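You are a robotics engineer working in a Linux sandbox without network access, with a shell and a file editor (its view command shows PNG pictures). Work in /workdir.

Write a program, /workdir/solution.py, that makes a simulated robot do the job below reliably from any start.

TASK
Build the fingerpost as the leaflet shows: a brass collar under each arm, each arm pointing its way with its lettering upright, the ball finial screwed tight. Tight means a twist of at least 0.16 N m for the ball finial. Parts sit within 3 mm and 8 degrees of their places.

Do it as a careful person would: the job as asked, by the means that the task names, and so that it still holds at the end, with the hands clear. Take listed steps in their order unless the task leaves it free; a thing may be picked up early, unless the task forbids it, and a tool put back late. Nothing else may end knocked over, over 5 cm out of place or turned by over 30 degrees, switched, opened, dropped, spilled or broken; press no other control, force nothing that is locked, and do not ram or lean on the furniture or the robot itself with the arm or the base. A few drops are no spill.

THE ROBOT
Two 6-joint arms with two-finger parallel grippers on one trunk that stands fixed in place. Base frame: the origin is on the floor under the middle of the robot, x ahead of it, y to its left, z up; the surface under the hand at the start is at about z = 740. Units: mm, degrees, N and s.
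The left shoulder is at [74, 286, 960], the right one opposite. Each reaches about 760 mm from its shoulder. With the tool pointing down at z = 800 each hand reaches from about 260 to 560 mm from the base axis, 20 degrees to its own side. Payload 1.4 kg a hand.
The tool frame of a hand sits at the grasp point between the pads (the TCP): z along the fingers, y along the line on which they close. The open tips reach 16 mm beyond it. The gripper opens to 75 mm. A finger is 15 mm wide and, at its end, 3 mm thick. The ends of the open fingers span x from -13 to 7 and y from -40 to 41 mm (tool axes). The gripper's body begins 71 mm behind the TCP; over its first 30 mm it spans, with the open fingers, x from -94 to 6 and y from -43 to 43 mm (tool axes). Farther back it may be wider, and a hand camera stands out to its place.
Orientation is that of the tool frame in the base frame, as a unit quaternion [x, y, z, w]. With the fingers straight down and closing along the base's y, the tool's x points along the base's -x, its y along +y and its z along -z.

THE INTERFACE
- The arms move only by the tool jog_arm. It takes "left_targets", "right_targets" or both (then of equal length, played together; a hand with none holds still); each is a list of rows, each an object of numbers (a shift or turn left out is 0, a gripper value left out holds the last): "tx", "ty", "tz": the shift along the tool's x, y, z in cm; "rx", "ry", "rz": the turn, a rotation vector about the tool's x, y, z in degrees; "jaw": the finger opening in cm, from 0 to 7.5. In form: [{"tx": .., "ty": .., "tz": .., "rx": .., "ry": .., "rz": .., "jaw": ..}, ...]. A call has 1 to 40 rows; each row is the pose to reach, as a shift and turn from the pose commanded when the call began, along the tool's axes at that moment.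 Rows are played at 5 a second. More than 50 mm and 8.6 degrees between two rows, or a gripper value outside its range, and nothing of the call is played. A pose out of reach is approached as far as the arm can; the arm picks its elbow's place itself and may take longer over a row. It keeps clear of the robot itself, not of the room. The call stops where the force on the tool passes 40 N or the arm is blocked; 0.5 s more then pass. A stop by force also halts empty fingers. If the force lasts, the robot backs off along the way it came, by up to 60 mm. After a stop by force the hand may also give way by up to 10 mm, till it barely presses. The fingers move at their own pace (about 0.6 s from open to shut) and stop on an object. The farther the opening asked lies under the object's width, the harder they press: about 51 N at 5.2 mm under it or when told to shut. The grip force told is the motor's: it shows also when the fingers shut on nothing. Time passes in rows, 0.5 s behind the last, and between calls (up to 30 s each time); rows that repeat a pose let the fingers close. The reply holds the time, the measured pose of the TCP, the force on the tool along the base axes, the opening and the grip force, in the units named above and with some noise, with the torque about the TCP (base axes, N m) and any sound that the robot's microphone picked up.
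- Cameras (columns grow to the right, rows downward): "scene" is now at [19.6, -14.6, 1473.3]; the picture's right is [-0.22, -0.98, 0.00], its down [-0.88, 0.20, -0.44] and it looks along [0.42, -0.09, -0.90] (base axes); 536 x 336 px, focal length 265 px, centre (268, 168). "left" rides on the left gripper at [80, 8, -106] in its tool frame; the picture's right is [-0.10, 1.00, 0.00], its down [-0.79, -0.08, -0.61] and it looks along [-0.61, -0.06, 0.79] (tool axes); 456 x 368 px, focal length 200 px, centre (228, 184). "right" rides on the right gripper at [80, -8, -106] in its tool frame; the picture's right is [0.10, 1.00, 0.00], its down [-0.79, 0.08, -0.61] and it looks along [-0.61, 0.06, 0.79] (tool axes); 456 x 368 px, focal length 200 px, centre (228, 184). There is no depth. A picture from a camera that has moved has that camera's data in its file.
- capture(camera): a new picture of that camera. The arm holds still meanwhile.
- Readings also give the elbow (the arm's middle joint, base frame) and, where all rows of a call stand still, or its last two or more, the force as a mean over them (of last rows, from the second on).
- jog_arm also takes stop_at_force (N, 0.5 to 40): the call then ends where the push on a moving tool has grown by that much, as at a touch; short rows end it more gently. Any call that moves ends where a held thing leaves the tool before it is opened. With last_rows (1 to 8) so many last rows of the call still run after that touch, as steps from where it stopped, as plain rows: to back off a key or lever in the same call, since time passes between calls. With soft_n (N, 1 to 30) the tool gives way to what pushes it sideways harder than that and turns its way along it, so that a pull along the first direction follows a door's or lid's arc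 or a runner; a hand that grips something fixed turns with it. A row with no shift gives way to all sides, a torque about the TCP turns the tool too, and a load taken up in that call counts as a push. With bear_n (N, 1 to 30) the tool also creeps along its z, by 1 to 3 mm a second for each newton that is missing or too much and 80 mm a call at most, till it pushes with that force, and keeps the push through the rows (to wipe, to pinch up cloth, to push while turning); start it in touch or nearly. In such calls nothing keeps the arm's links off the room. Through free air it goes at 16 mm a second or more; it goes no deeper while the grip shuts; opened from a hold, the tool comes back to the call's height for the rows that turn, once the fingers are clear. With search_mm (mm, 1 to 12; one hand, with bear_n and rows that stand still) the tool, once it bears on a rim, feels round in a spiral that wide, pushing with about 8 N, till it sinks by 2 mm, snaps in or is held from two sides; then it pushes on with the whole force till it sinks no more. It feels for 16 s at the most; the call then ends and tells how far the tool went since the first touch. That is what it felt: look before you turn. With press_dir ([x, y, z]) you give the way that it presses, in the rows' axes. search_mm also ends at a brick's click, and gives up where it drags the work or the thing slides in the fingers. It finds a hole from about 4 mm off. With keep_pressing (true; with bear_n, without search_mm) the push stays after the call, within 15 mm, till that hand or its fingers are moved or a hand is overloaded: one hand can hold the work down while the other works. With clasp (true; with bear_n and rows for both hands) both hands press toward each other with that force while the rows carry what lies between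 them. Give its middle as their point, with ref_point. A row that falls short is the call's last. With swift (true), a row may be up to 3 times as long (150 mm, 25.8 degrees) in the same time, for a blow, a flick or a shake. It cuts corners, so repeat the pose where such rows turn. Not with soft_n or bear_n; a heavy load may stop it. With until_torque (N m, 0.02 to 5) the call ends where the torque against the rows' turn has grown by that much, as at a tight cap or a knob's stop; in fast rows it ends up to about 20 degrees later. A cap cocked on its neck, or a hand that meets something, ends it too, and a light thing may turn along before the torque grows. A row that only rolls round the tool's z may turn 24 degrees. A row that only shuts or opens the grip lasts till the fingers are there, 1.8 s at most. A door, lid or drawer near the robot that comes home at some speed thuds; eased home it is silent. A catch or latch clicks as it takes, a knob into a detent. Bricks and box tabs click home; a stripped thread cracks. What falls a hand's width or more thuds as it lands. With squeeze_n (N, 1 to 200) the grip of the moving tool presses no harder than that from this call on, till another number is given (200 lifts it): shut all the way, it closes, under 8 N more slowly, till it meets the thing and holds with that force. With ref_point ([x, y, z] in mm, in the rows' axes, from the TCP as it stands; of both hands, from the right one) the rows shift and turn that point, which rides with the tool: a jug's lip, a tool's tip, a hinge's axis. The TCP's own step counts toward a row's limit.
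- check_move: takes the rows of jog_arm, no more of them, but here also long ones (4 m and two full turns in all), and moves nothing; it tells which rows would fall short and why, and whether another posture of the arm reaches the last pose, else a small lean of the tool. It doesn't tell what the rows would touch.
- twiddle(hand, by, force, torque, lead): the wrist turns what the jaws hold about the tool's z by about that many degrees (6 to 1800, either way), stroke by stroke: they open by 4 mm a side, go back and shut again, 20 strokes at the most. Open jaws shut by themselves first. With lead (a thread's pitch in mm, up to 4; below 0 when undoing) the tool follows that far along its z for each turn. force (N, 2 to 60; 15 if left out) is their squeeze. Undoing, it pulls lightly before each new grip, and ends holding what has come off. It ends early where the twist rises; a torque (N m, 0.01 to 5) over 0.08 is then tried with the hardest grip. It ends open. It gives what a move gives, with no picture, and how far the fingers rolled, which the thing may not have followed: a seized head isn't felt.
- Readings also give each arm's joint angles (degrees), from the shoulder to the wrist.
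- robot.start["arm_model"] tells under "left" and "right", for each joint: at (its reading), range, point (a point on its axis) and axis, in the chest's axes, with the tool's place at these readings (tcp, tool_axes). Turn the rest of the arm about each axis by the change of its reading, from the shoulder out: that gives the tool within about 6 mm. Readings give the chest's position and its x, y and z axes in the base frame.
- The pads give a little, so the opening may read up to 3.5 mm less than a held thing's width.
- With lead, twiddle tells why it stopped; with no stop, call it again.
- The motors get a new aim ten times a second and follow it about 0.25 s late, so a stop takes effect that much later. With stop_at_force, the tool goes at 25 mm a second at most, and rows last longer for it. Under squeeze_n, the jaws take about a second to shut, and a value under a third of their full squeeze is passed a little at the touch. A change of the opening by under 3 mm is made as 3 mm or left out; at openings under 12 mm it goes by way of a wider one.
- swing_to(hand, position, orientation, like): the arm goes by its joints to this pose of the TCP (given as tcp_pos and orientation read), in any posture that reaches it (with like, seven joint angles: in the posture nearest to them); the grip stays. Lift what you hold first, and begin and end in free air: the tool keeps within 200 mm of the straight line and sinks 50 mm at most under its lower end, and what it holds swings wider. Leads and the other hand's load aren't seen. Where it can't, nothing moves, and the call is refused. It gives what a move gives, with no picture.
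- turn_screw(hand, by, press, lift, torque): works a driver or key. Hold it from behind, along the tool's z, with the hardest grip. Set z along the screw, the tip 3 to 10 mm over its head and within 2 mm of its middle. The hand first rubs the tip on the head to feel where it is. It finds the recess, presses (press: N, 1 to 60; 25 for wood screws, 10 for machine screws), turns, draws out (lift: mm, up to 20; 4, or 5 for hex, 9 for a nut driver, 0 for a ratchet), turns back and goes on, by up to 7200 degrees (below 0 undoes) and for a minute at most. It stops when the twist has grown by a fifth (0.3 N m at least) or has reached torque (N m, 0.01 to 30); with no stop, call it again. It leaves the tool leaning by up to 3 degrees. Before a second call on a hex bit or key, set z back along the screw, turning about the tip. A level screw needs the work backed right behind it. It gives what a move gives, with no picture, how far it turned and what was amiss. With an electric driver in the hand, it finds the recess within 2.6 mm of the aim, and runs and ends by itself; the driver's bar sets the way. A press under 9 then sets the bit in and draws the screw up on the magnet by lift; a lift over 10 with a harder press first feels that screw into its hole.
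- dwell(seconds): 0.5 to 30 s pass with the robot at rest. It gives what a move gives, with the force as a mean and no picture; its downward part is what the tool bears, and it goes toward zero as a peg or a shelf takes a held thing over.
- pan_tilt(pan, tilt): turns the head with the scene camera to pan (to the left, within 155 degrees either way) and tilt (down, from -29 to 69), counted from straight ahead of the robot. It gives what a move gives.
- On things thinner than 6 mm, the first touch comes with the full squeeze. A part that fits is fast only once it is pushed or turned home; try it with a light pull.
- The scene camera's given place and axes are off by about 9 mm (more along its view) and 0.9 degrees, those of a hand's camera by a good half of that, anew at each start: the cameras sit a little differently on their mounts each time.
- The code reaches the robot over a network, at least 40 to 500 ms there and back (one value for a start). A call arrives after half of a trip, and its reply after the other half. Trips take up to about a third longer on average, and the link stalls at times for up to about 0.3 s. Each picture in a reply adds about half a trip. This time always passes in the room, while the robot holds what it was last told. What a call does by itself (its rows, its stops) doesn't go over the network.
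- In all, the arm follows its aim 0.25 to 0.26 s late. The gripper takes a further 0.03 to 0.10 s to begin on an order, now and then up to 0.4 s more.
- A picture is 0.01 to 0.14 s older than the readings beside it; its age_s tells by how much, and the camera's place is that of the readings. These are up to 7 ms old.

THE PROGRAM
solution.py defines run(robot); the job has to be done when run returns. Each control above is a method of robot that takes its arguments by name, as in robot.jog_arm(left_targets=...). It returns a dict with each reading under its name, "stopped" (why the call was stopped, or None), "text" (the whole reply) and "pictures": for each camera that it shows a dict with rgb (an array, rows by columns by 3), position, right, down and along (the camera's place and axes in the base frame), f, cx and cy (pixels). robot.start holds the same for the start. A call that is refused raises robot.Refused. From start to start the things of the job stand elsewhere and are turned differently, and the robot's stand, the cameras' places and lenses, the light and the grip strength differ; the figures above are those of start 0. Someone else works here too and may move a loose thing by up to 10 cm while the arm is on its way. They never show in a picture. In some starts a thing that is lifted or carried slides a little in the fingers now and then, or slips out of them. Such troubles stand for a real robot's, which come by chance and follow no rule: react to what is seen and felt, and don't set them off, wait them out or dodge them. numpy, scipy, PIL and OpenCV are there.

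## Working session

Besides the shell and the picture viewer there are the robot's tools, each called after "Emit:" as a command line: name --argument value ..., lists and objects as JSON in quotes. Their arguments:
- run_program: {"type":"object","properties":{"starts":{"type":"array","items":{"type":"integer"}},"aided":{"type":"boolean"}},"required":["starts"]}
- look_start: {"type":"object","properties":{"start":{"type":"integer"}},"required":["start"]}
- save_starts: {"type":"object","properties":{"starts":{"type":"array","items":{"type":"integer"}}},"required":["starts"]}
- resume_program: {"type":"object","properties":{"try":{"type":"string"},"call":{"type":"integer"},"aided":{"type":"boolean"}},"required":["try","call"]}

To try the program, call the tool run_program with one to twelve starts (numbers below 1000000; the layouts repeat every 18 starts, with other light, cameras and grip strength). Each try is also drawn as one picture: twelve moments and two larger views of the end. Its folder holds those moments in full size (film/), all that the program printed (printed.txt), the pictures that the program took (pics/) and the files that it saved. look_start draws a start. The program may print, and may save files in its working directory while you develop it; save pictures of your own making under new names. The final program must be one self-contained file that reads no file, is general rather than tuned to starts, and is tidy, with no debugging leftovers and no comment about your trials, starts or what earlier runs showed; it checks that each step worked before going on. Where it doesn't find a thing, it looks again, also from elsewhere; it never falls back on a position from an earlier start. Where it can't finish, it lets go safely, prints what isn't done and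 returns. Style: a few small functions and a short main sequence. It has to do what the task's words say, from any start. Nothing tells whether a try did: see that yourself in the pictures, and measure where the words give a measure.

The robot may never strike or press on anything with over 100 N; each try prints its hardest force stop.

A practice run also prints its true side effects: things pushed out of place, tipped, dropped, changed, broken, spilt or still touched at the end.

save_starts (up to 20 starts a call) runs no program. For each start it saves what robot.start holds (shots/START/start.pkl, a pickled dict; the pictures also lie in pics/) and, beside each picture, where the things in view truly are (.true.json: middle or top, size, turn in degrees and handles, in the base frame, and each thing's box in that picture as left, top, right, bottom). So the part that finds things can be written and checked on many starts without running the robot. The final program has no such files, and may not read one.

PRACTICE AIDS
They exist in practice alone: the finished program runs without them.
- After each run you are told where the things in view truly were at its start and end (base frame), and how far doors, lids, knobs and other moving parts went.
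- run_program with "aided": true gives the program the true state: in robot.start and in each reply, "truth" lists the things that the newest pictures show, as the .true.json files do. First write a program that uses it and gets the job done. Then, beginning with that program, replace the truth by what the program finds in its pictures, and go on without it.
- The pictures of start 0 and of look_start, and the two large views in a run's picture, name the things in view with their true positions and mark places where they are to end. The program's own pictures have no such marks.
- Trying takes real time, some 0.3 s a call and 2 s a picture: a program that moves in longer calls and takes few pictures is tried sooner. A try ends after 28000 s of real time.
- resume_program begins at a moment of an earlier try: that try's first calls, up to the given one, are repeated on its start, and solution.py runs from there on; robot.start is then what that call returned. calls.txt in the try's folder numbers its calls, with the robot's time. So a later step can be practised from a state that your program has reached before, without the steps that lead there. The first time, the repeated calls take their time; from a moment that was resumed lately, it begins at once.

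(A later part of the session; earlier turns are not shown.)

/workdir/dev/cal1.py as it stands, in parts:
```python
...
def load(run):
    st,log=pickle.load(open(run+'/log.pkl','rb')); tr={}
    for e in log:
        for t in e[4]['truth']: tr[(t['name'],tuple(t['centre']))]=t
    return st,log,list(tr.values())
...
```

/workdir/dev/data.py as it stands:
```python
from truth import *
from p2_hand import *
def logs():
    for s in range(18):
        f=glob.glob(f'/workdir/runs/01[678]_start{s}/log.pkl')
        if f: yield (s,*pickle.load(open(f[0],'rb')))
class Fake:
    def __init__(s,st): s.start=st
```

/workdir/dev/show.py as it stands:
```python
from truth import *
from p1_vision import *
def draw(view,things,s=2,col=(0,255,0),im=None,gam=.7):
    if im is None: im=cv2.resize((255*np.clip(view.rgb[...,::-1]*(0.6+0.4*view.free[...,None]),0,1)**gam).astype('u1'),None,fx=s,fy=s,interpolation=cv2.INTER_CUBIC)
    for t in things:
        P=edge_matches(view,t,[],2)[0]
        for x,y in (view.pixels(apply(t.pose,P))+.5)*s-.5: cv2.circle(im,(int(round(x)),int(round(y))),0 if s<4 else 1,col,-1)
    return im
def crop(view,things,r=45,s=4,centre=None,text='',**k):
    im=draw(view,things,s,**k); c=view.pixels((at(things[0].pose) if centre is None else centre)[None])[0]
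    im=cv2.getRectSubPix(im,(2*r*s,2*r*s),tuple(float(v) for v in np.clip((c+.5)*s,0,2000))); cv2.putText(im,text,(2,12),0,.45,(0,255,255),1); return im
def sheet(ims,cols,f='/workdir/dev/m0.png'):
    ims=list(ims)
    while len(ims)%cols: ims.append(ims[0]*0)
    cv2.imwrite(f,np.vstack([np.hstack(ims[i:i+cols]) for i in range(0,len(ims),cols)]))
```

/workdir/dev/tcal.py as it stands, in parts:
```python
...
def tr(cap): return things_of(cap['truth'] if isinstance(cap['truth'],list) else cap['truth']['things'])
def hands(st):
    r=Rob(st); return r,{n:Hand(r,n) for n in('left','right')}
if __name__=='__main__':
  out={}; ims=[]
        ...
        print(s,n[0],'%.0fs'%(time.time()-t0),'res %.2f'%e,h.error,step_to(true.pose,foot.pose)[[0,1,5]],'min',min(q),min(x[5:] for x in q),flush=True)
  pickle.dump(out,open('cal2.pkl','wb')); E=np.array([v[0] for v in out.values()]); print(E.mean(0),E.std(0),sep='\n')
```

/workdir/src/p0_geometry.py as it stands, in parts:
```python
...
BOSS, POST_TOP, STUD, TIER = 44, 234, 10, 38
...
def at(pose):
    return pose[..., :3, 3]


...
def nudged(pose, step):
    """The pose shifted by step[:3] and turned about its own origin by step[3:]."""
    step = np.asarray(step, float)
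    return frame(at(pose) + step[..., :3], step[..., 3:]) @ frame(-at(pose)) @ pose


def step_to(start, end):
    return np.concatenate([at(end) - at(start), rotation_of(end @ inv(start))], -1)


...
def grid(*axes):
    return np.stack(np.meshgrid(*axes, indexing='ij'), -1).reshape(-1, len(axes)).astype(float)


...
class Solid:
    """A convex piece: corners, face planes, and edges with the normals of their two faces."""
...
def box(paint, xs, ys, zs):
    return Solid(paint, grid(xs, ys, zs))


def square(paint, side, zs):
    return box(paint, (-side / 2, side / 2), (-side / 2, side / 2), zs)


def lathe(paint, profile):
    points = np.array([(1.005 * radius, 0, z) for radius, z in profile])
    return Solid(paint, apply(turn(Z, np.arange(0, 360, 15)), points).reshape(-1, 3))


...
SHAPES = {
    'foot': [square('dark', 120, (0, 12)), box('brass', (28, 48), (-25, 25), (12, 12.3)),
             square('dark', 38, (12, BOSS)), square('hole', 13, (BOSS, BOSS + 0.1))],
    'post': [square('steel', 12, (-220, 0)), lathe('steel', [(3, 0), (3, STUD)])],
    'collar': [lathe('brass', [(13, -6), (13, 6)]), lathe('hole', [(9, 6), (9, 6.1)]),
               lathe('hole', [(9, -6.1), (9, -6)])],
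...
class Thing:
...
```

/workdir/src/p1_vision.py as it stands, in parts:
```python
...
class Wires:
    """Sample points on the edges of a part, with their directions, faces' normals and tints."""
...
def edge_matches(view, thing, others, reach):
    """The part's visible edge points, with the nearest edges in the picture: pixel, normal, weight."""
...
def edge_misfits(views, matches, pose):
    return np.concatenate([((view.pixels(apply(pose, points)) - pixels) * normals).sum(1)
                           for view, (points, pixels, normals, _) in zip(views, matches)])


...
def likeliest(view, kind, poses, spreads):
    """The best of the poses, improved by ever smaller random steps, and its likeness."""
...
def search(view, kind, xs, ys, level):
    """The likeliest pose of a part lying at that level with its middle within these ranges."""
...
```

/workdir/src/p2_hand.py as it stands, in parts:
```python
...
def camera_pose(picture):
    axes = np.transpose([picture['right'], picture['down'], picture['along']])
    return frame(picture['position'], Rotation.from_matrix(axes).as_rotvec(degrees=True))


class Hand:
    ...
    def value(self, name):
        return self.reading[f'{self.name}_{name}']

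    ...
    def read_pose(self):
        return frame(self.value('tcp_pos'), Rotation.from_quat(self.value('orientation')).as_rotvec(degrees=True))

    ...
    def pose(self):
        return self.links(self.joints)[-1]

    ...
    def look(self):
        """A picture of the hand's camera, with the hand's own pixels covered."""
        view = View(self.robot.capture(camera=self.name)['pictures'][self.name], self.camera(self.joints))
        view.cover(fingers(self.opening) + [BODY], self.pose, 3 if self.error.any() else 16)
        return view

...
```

View /workdir/dev/m0.png

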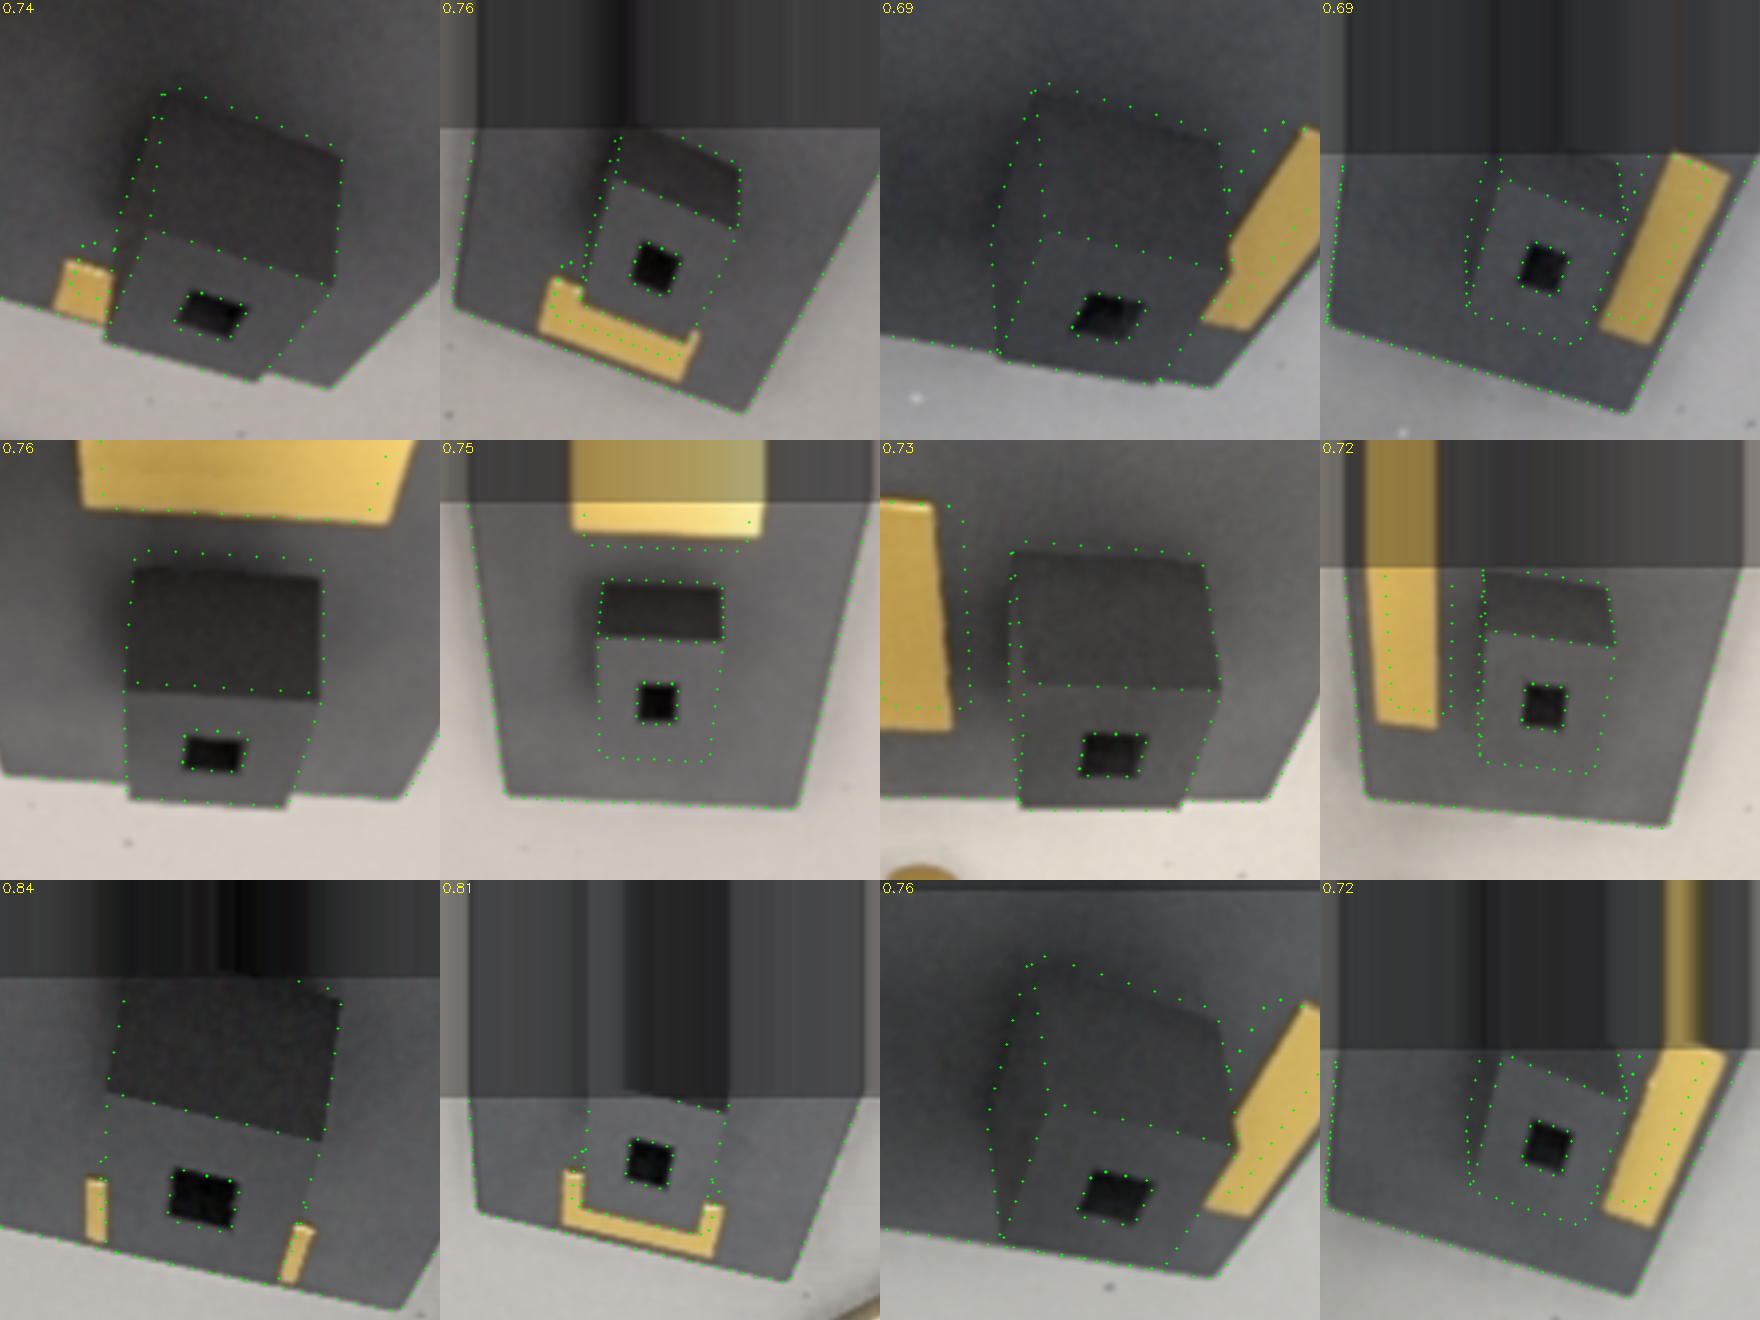

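```bash
cd /workdir/dev; export OMP_NUM_THREADS=1; cat > dims.py <<'E'
from tcal import *
import p0_geometry as G
cal=pickle.load(open('cal2.pkl','rb'))
def gather(kinds,tags,skip=(16,)):
    out=[]
    for s,st,log in logs():
        if s in skip: continue
        r,H=hands(st)
        for c,tag,rd,cap in log:
            if tag and tag[0] in tags and tag[1].kind in kinds:
                h=H[c]; h.error=cal[s,c][0]; h.reading=rd; r.cap=cap; v=h.look()
                c_=[u for u in tr(cap) if u.kind==tag[1].kind]
                if not c_: continue
                u=min(c_,key=lambda u:norm(at(u.pose)-at(tag[1].pose))); out.append((s,v,u,tag[0],tr(cap)))
    return out
def optimise(data,kind,make,x,names,spreads=[3,3,3,1,1,1],steps=(2,1,.5,.25)):
    def setup(x): SHAPES[kind]=make(*x); WIRES[kind]=Wires(kind)
    T=[Thing(kind,d[2].pose) for d in data]
    def cost(x,keep=False):
        setup(x); c=0
        for d,t in zip(data,T):
            u=t if keep else Thing(kind,t.pose); fit([d[1]],u,spreads,reaches=(4,3,2) if keep else (2,))
            m=edge_matches(d[1],u,(),3); e=edge_misfits([d[1]],[m],u.pose); c+=(m[3]*np.exp(-e**2/1.)).sum()/(len(e)+1)
        return c/len(T)
    x=np.array(x,float)
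    for st in steps:
        cost(x,True); best=cost(x)
        for i in range(len(x)):
            for sg in(1,-1):
                while True:
                    y=x.copy(); y[i]+=sg*st; c=cost(y)
                    if c>best: best,x=c,y
                    else: break
        print(kind,st,'%.3f'%best,dict(zip(names.split(),x.tolist())),flush=True)
    setup(x); return T
if __name__=='__main__':
    d=gather(['foot'],['cal'])[::9]
    optimise(d,'foot',lambda x0,x1,y,h,t,b,hole:[square('dark',120,(0,t)),box('brass',(x0,x1),(-y,y),(t,t+max(h,.2))),square('dark',b,(t,44)),square('hole',hole,(44,44.1))],[32,52,28,1,12,38,13],'x0 x1 y h t boss hole',steps=(1,.5,.25))
E
time python dims.py
cat > t.py <<'E'
from dims import *
d=gather(['finial'],['look','near']); ims=[]
for s,v,u,tag,_ in d[:24]:
    t=Thing('finial',u.pose); sc,t.pose=likeliest(v,'finial',nudged(t.pose,RANDOM.normal(0,1,(300,6))*[3,3,0,0,0,3]),np.array([1,1,0,0,0,3])); sh=fit([v],t,[3,3,1,3,3,6])
    ims.append(crop(v,[t],r=36,s=4,text='%d %.2f %.2f %s'%(s,sc,sh,step_to(u.pose,t.pose)[[0,1,2,5]].round())))
sheet(ims,6)
E
python t.py
```

```text
foot 1 0.696 {'x0': 33.0, 'x1': 53.0, 'y': 28.0, 'h': 3.0, 't': 13.0, 'boss': 38.0, 'hole': 13.0}
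foot 0.5 0.711 {'x0': 33.5, 'x1': 53.5, 'y': 28.0, 'h': 2.5, 't': 13.0, 'boss': 38.0, 'hole': 13.0}
foot 0.25 0.717 {'x0': 33.75, 'x1': 53.5, 'y': 28.0, 'h': 2.75, 't': 13.25, 'boss': 38.0, 'hole': 13.0}
real	0m13.605s
user	0m11.732s
sys	0m1.847s
```

View /workdir/dev/m0.png

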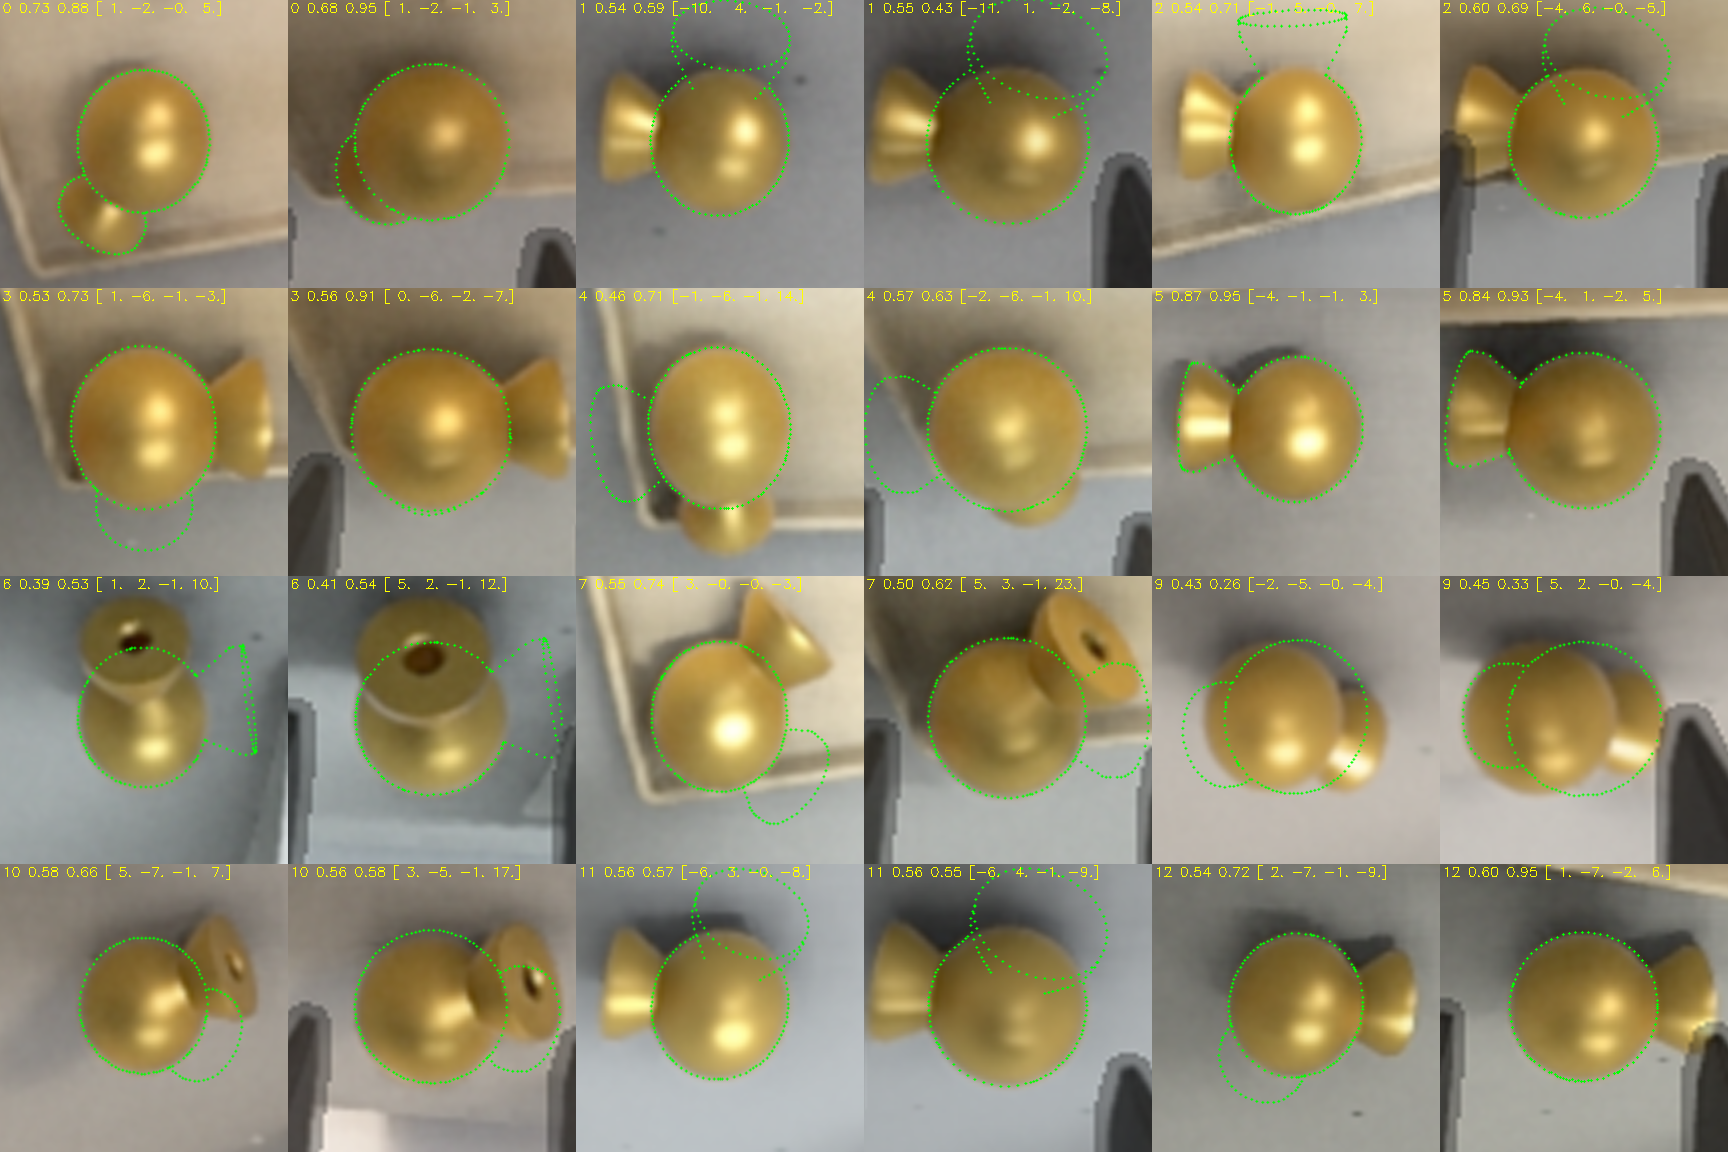

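```bash
cd /workdir/dev; export OMP_NUM_THREADS=1
python - <<'E'
s=open('../src/p0_geometry.py').read()
s=s.replace("""[square('dark', 120, (0, 12)), box('brass', (28, 48), (-25, 25), (12, 12.3)),
             square('dark', 38, (12, BOSS))""","""[square('dark', 120, (0, 13.3)), box('brass', (33.7, 53.6), (-28, 28), (13.3, 16)),
             square('dark', 38, (13.3, BOSS))""")
open('../src/p0_geometry.py','w').write(s)
E
python tcal.py 0.3 | tail -12; cat > t.py <<'E'
from dims import *
d=gather(['finial'],['look','near']); ims=[]
for s,v,u,tag,_ in d:
    c=u.middle; sc,u.pose=search(v,'finial',(c[0]-20,c[0]+20),(c[1]-20,c[1]+20),c[2]-15.5)
T=optimise(d,'finial',lambda R,b,z,h,n,hole:[lathe('brass',[(R*np.sin(a),R*np.cos(a)) for a in np.linspace(0,np.pi,13)]),lathe('brass',[(b,-z),(b,-z+max(h,.1)),(n,-14)]),lathe('hole',[(hole,-z-.1),(hole,-z)])],[16,12,26,2,7,3.5],'R b z h n hole',spreads=[3,3,1,4,4,8],steps=(1,.5,.25))
for (s,v,u,tag,_),t in list(zip(d,T))[:18]: ims.append(crop(v,[t],r=36,s=4,text='%d z%.1f tilt %.0f'%(s,at(t.pose)[2],np.degrees(np.arccos(t.pose[2,2])))))
d=gather(['collar'],['look','near'])[::5]
T=optimise(d,'collar',lambda R,h,r:[lathe('brass',[(R,-h),(R,h)]),lathe('hole',[(r,h),(r,h+.1)])],[13,6,9],'R h r',spreads=[3,3,.5,.5,.5,1],steps=(.5,.25))
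for (s,v,u,tag,_),t in list(zip(d,T))[:12]: ims.append(crop(v,[t],r=36,s=4,text='%d %s'%(s,step_to(u.pose,t.pose)[:3])))
sheet(ims,6)
d=gather(['blue'],['look','near'])
T=optimise(d,'blue',lambda w,h,x1,x2,hub,hh,hole:[Solid('blue',np.vstack([grid((hub/2,x1),(-w,w),(-h,h)),grid([x2],(-w,w),[0])])),square('dark',hub,(-hh,hh)),square('hole',hole,(hh,hh+.1))],[6,13,116,130,24,13,13],'w h x1 x2 hub hh hole',spreads=[3,3,1,1,1,2],steps=(1,.5,.25))
ims=[crop(v,[t],r=72,s=3,centre=t.middle,text='%d %s'%(s,step_to(u.pose,t.pose))) for (s,v,u,tag,_),t in list(zip(d,T))[:8]]; sheet(ims,4,'m1.png')
E
python t.py
```

```text
13 r 1s res 0.50 [ 0.9  0.1  0.3 -3.1  2.1 -3.4 -9.  -0.3  4.5  5.6 -1.8  4.6 -0.1  0.3  0.1] [0. 0. 0.] min 0.40/0.91 0.77
13 l 1s res 0.50 [-0.4 -1.1  1.3 -1.3 -1.3  3.8 -1.4 -3.5  1.   1.1  2.1  5.7  0.1  0.1  0.1] [0. 0. 0.] min 0.49/0.85 0.73
14 r 1s res 0.51 [-0.4 -0.2  1.9 -2.1 -0.3  1.4 -5.6 -2.3  4.7  0.4 -4.2  2.6  0.2  0.4  0.3] [0. 0. 0.] min 0.54/0.96 0.83
14 l 1s res 0.41 [ 0.3  0.   0.5 -1.4  0.3 -2.3 -4.6  0.1  4.4  0.8  4.1  5.1 -0.1  0.2 -0. ] [0. 0. 0.] min 0.30/0.94 0.81
15 r 1s res 0.74 [-0.9 -0.   0.9 -0.1 -0.8  0.3 -2.8  1.2  3.1  3.6  0.4 -0.9 -0.2  0.1  0.3] [ 0. -0.  0.] min 0.51/0.85 0.70
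15 l 1s res 0.48 [ -0.6   0.6  -1.3  -2.4  -0.1   0.7 -11.4   6.2   1.6  -1.6  -7.4   1.5   0.1   0.6   0.4] [ 0. -0.  0.] min 0.33/0.83 0.38
16 r 1s res 1.70 [ -0.8   3.3  -4.2  -1.6  -0.4  -3.8 -33.  -30.8  -3.9  -5.3   2.    0.5  -0.3  -0.3  -0.1] [ 0.1  0.1 -0. ] min 0.32/0.88 0.82
16 l 1s res 0.60 [-0.5 -0.3  0.3 -2.  -2.3 -0.9 -9.3 -3.   1.6 -1.2 -1.5  0.6  0.4  0.5  0.3] [ 0.1  0.1 -0. ] min 0.46/0.89 0.72
17 r 1s res 0.41 [-0.  -0.1  0.3 -2.2 -0.1  0.7 -8.1 -2.4  1.6  2.5  0.7 -0.7 -0.1  0.4  0.2] [0. 0. 0.] min 0.44/0.90 0.83
17 l 1s res 0.73 [ 0.5  0.   0.3  1.7  1.2 -0.7  5.7  0.9 -0.9 -3.4  1.8 13.   0.2  0.2 -0.1] [0. 0. 0.] min 0.47/0.86 0.63
[-0.2 -0.1  0.6 -0.7 -0.3 -0.3 -2.  -0.6  1.6 -0.5 -0.7 -0.1  0.   0.2  0.1]
[0.5 0.7 1.  1.7 1.2 2.3 8.  6.2 2.2 3.1 3.1 5.  0.2 0.3 0.2]
finial 1 0.807 {'R': 16.0, 'b': 12.0, 'z': 26.0, 'h': 3.0, 'n': 7.0, 'hole': 3.5}
finial 0.5 0.813 {'R': 16.0, 'b': 12.0, 'z': 26.0, 'h': 3.0, 'n': 7.0, 'hole': 3.5}
finial 0.25 0.815 {'R': 16.0, 'b': 12.0, 'z': 26.0, 'h': 2.75, 'n': 7.0, 'hole': 3.5}
collar 0.5 0.540 {'R': 12.5, 'h': 5.5, 'r': 9.0}
collar 0.25 0.609 {'R': 12.75, 'h': 5.75, 'r': 9.0}
blue 1 0.687 {'w': 6.0, 'h': 13.0, 'x1': 116.0, 'x2': 130.0, 'hub': 24.0, 'hh': 13.0, 'hole': 13.0}
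blue 0.5 0.718 {'w': 6.0, 'h': 13.0, 'x1': 115.5, 'x2': 130.0, 'hub': 24.0, 'hh': 13.0, 'hole': 12.5}
blue 0.25 0.719 {'w': 6.0, 'h': 13.0, 'x1': 115.75, 'x2': 130.0, 'hub': 24.0, 'hh': 13.0, 'hole': 12.5}
```

View /workdir/dev/m0.png

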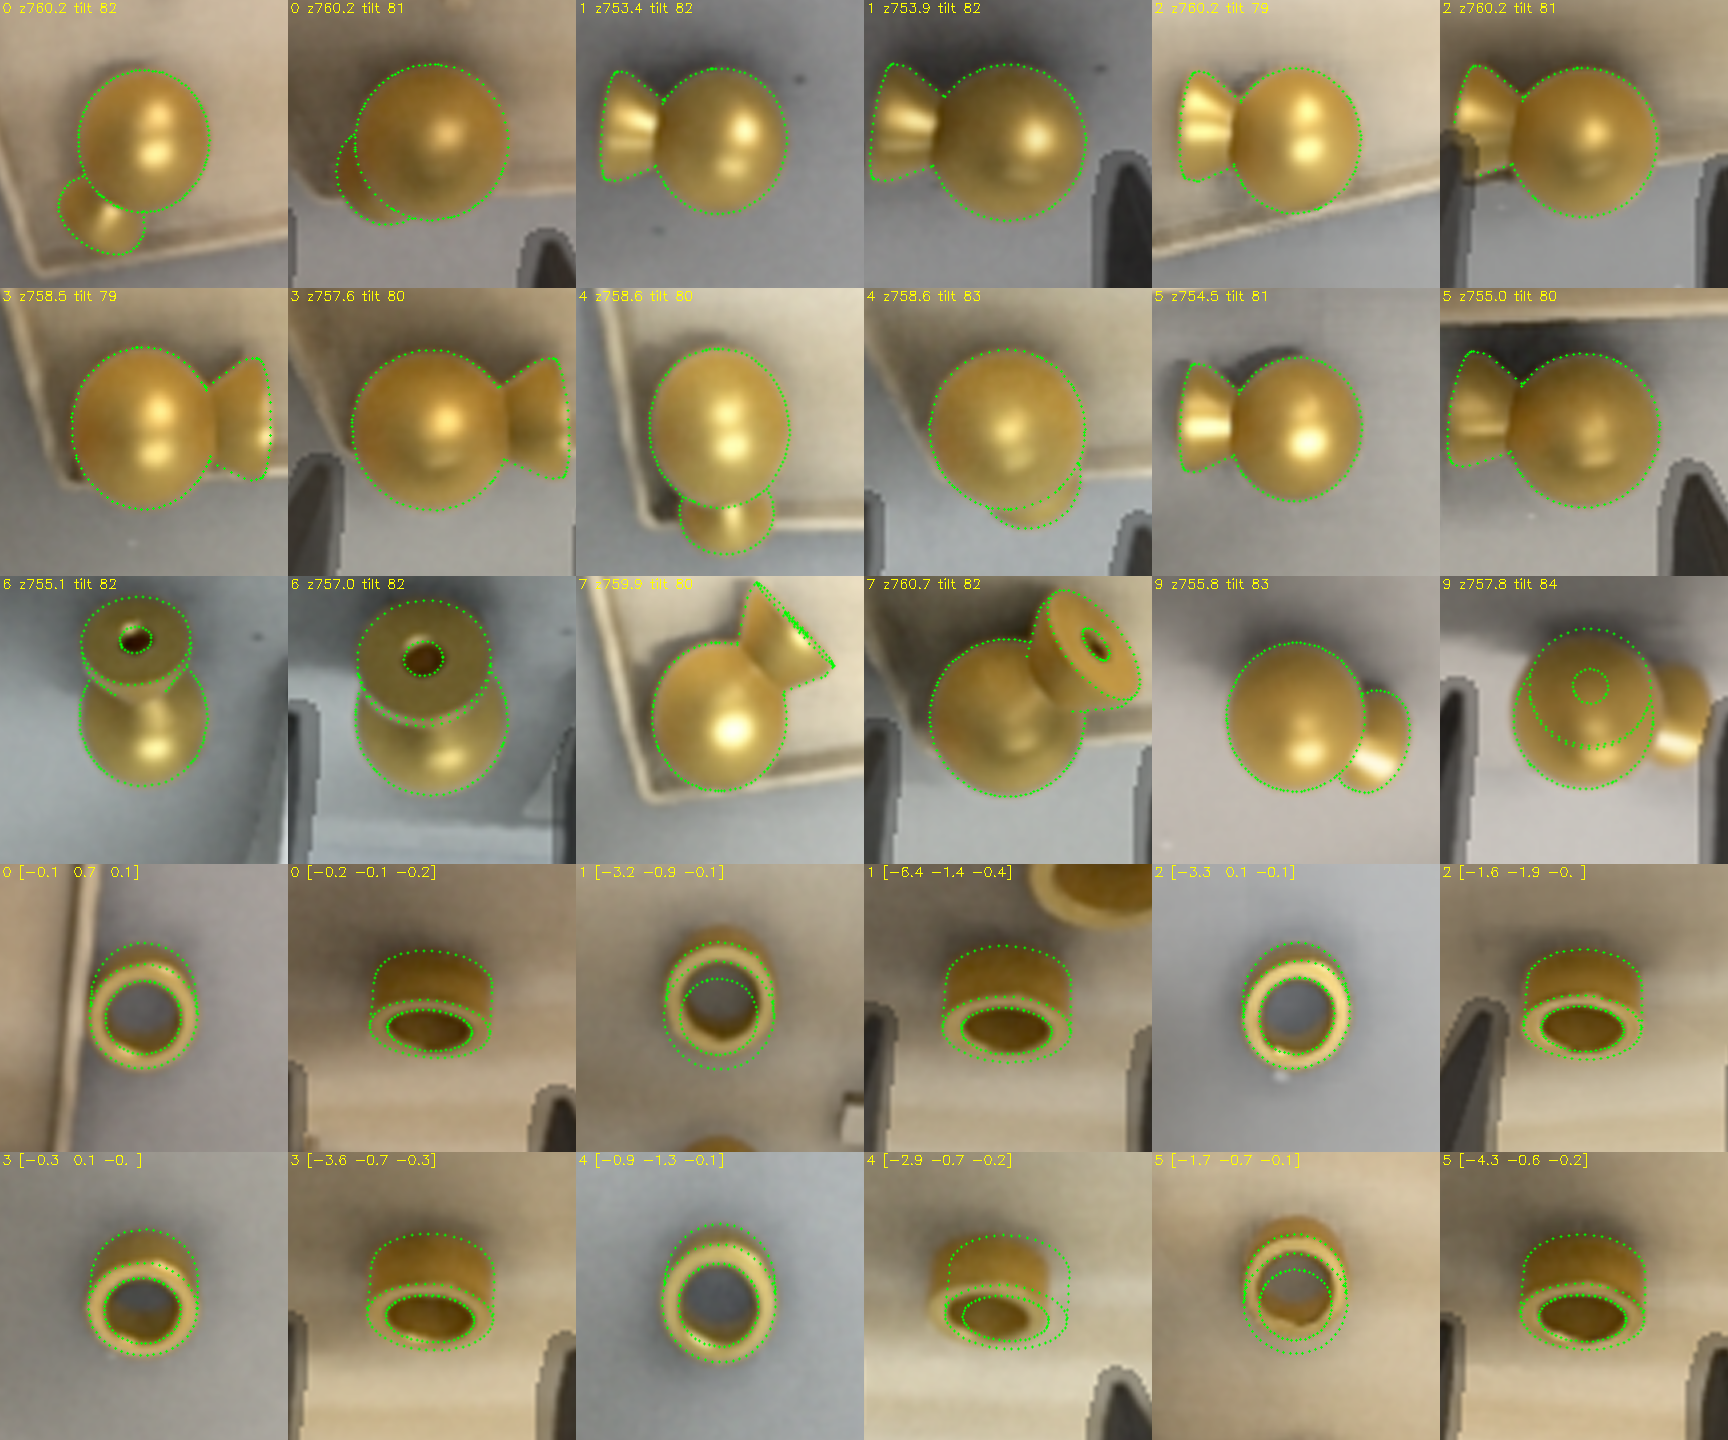

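View /workdir/dev/m1.png

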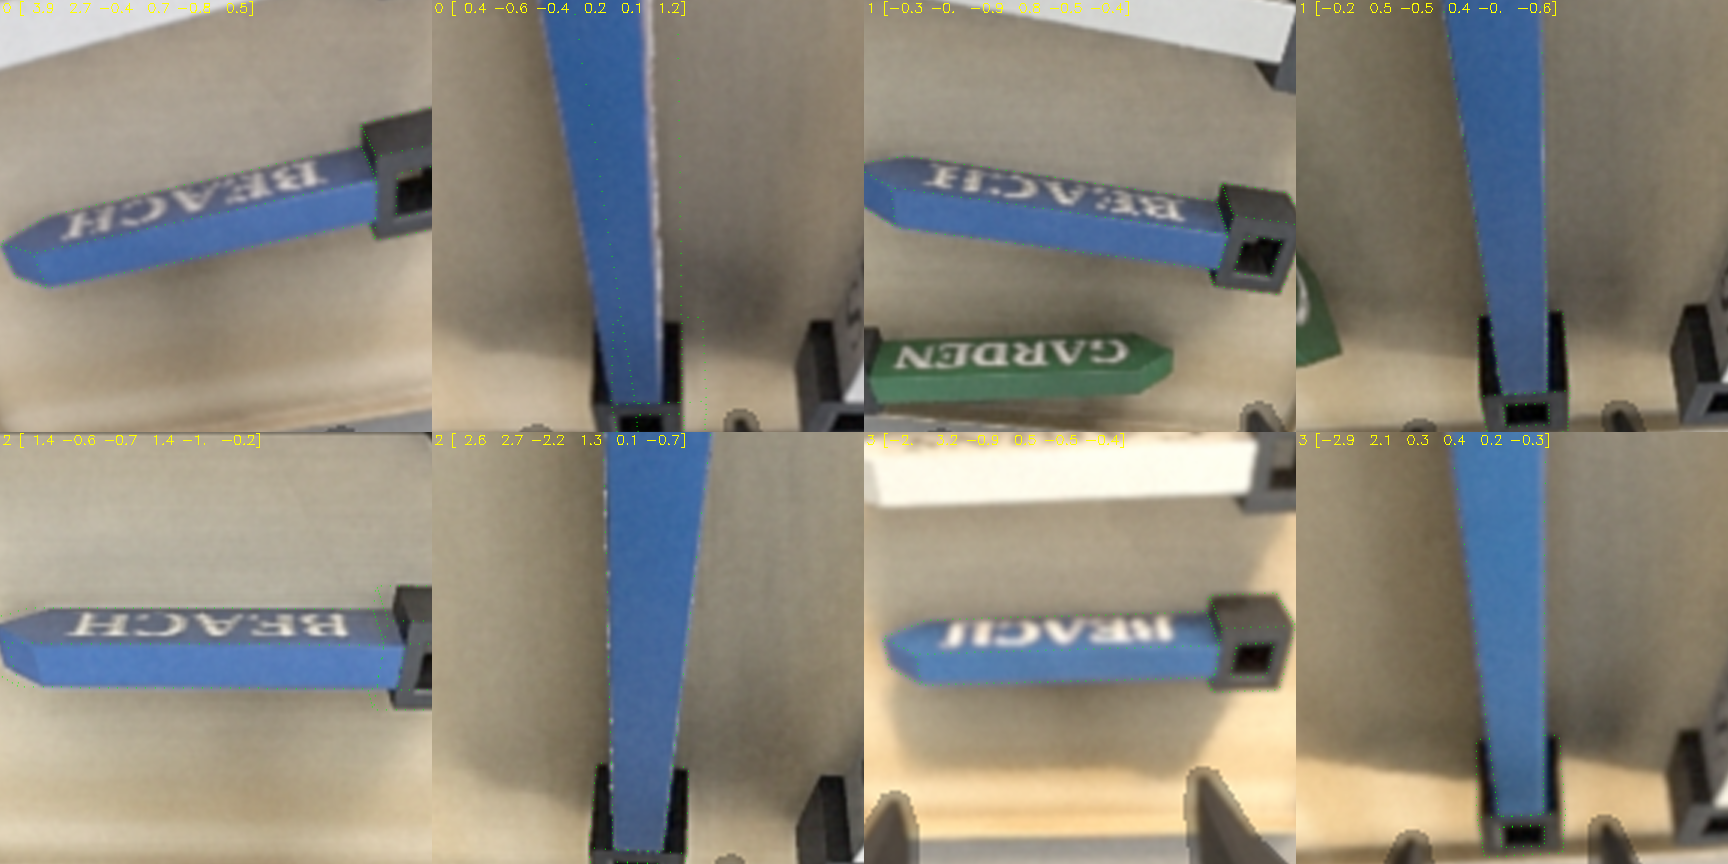

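```bash
cd /workdir/dev; export OMP_NUM_THREADS=1; cat > t.py <<'E'
from tcal import *
big=[]
for s,st,log in logs():
    r,H=hands(st)
    for c,tag,rd,cap in log:
        if tag:
            h=H[c]; h.reading=rd; d=step_to(h.read_pose@h.mount,camera_pose(cap['pictures'][c])); big.append(norm(d[:3]))
            if s==16 and tag[0]=='cal' and c=='right':
                r.cap=cap; v=h.look(); f=[u for u in tr(cap) if u.kind=='foot'][0]
                sc,p=likeliest(v,'foot',nudged(f.pose,RANDOM.normal(0,1,(1500,6))*[18,18,8,0,0,4]),np.array([5,5,5,1.5,1.5,2])); t=Thing('foot',p); sh=fit([v],t,[10,10,10,5,5,5],reaches=(6,4,3,2,2))
                print(d,h.joints,h.value('joint angles'),h.value('contact_force'),step_to(f.pose,t.pose),round(sh,2),rd['stopped'])
print(np.percentile(big,[50,90,99,100]).round(2).tolist()); print(cap.keys(), cap['pictures'][c].keys())
E
python t.py
```

```text
[0.  1.  0.2 0.  0.  0. ] [36.2 49.9 37.3 77.6  0.4  0.3] [36.2, 49.8, 0.0, 51.2, 63.8, 90.3, 0.3] [-5.9, -5.3, -1.9] [-0.5 24.2  4.5  3.8 -2.5 -2.8] 0.89 None
[-1.5  2.5 -2.5 -0.3  0.2  0.1] [ 38.5  65.   14.8  91.2  -7.3 -47.2] [38.5, 64.8, 0.0, 28.8, 77.3, 82.7, -47.2] [-10.1, -7.0, -2.0] [ 8.2 24.4 15.5  5.3 -4.  -2.9] 0.82 None
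[-1.2  1.  -0.2 -0.  -0.1 -0.1] [ 28.1  43.2  54.7  70.6 -31.6 -64.9] [28.0, 43.1, 0.0, 68.7, 56.6, 58.4, -64.8] [9.5, 4.9, 1.5] [-21.6   1.6 -12.1   2.    1.1  -3.1] 0.85 None
[-0.3  0.9  0.1 -0.  -0.  -0.1] [35.9 26.1 92.8 21.4 -0.9 -0.4] [36.0, 26.1, 0.0, 106.6, 7.5, 89.1, -0.3] [4.2, 2.2, -0.4] [-5.1 21.8 12.3  4.7 -2.2 -1.5] 0.86 None
[-0.7  0.4  0.3 -0.   0.   0. ] [44.9 41.3 57.3 66.8 32.1 64.4] [44.9, 41.3, 0.0, 71.1, 53.0, 122.1, 64.4] [0.0, -1.4, -0.5] [ 2.  29.9  3.6  5.  -2.4 -2.6] 0.91 None
[ 0.2 -0.4  4.   0.1 -0.3 -0.1] [34.6 63.3 17.7 90.7  8.  48.3] [34.6, 63.5, 0.0, 31.3, 77.1, 98.0, 48.2] [-9.0, -6.7, -2.1] [26.5 39.4 25.7  6.3 -6.6 -2.9] 0.94 None
[ 0.   0.9 -0.2 -0.1 -0.  -0.1] [35.9 55.1 19.7 92.1 -0.1 -0.2] [35.9, 55.0, 0.0, 33.7, 78.2, 89.8, -0.2] [7.8, 5.0, 2.8] [ 2.8 28.8  6.8  4.  -2.5 -2.6] 0.85 None
[ 0.7  1.3  0.3  0.1 -0.2 -0. ] [36.3 23.5 60.3 65.9 -0.2 -0.1] [36.3, 23.5, 0.0, 74.2, 52.1, 89.7, -0.1] [4.8, 3.9, 4.2] [-22.9  15.2 -12.2   2.2   1.   -2. ] 0.88 None
[0.79, 1.52, 2.75, 4.13]
dict_keys(['stopped', 'text', 'taken', 'truth', 'pictures']) dict_keys(['position', 'right', 'down', 'along', 'f', 'cx', 'cy', 'age_s', 'rgb'])
```

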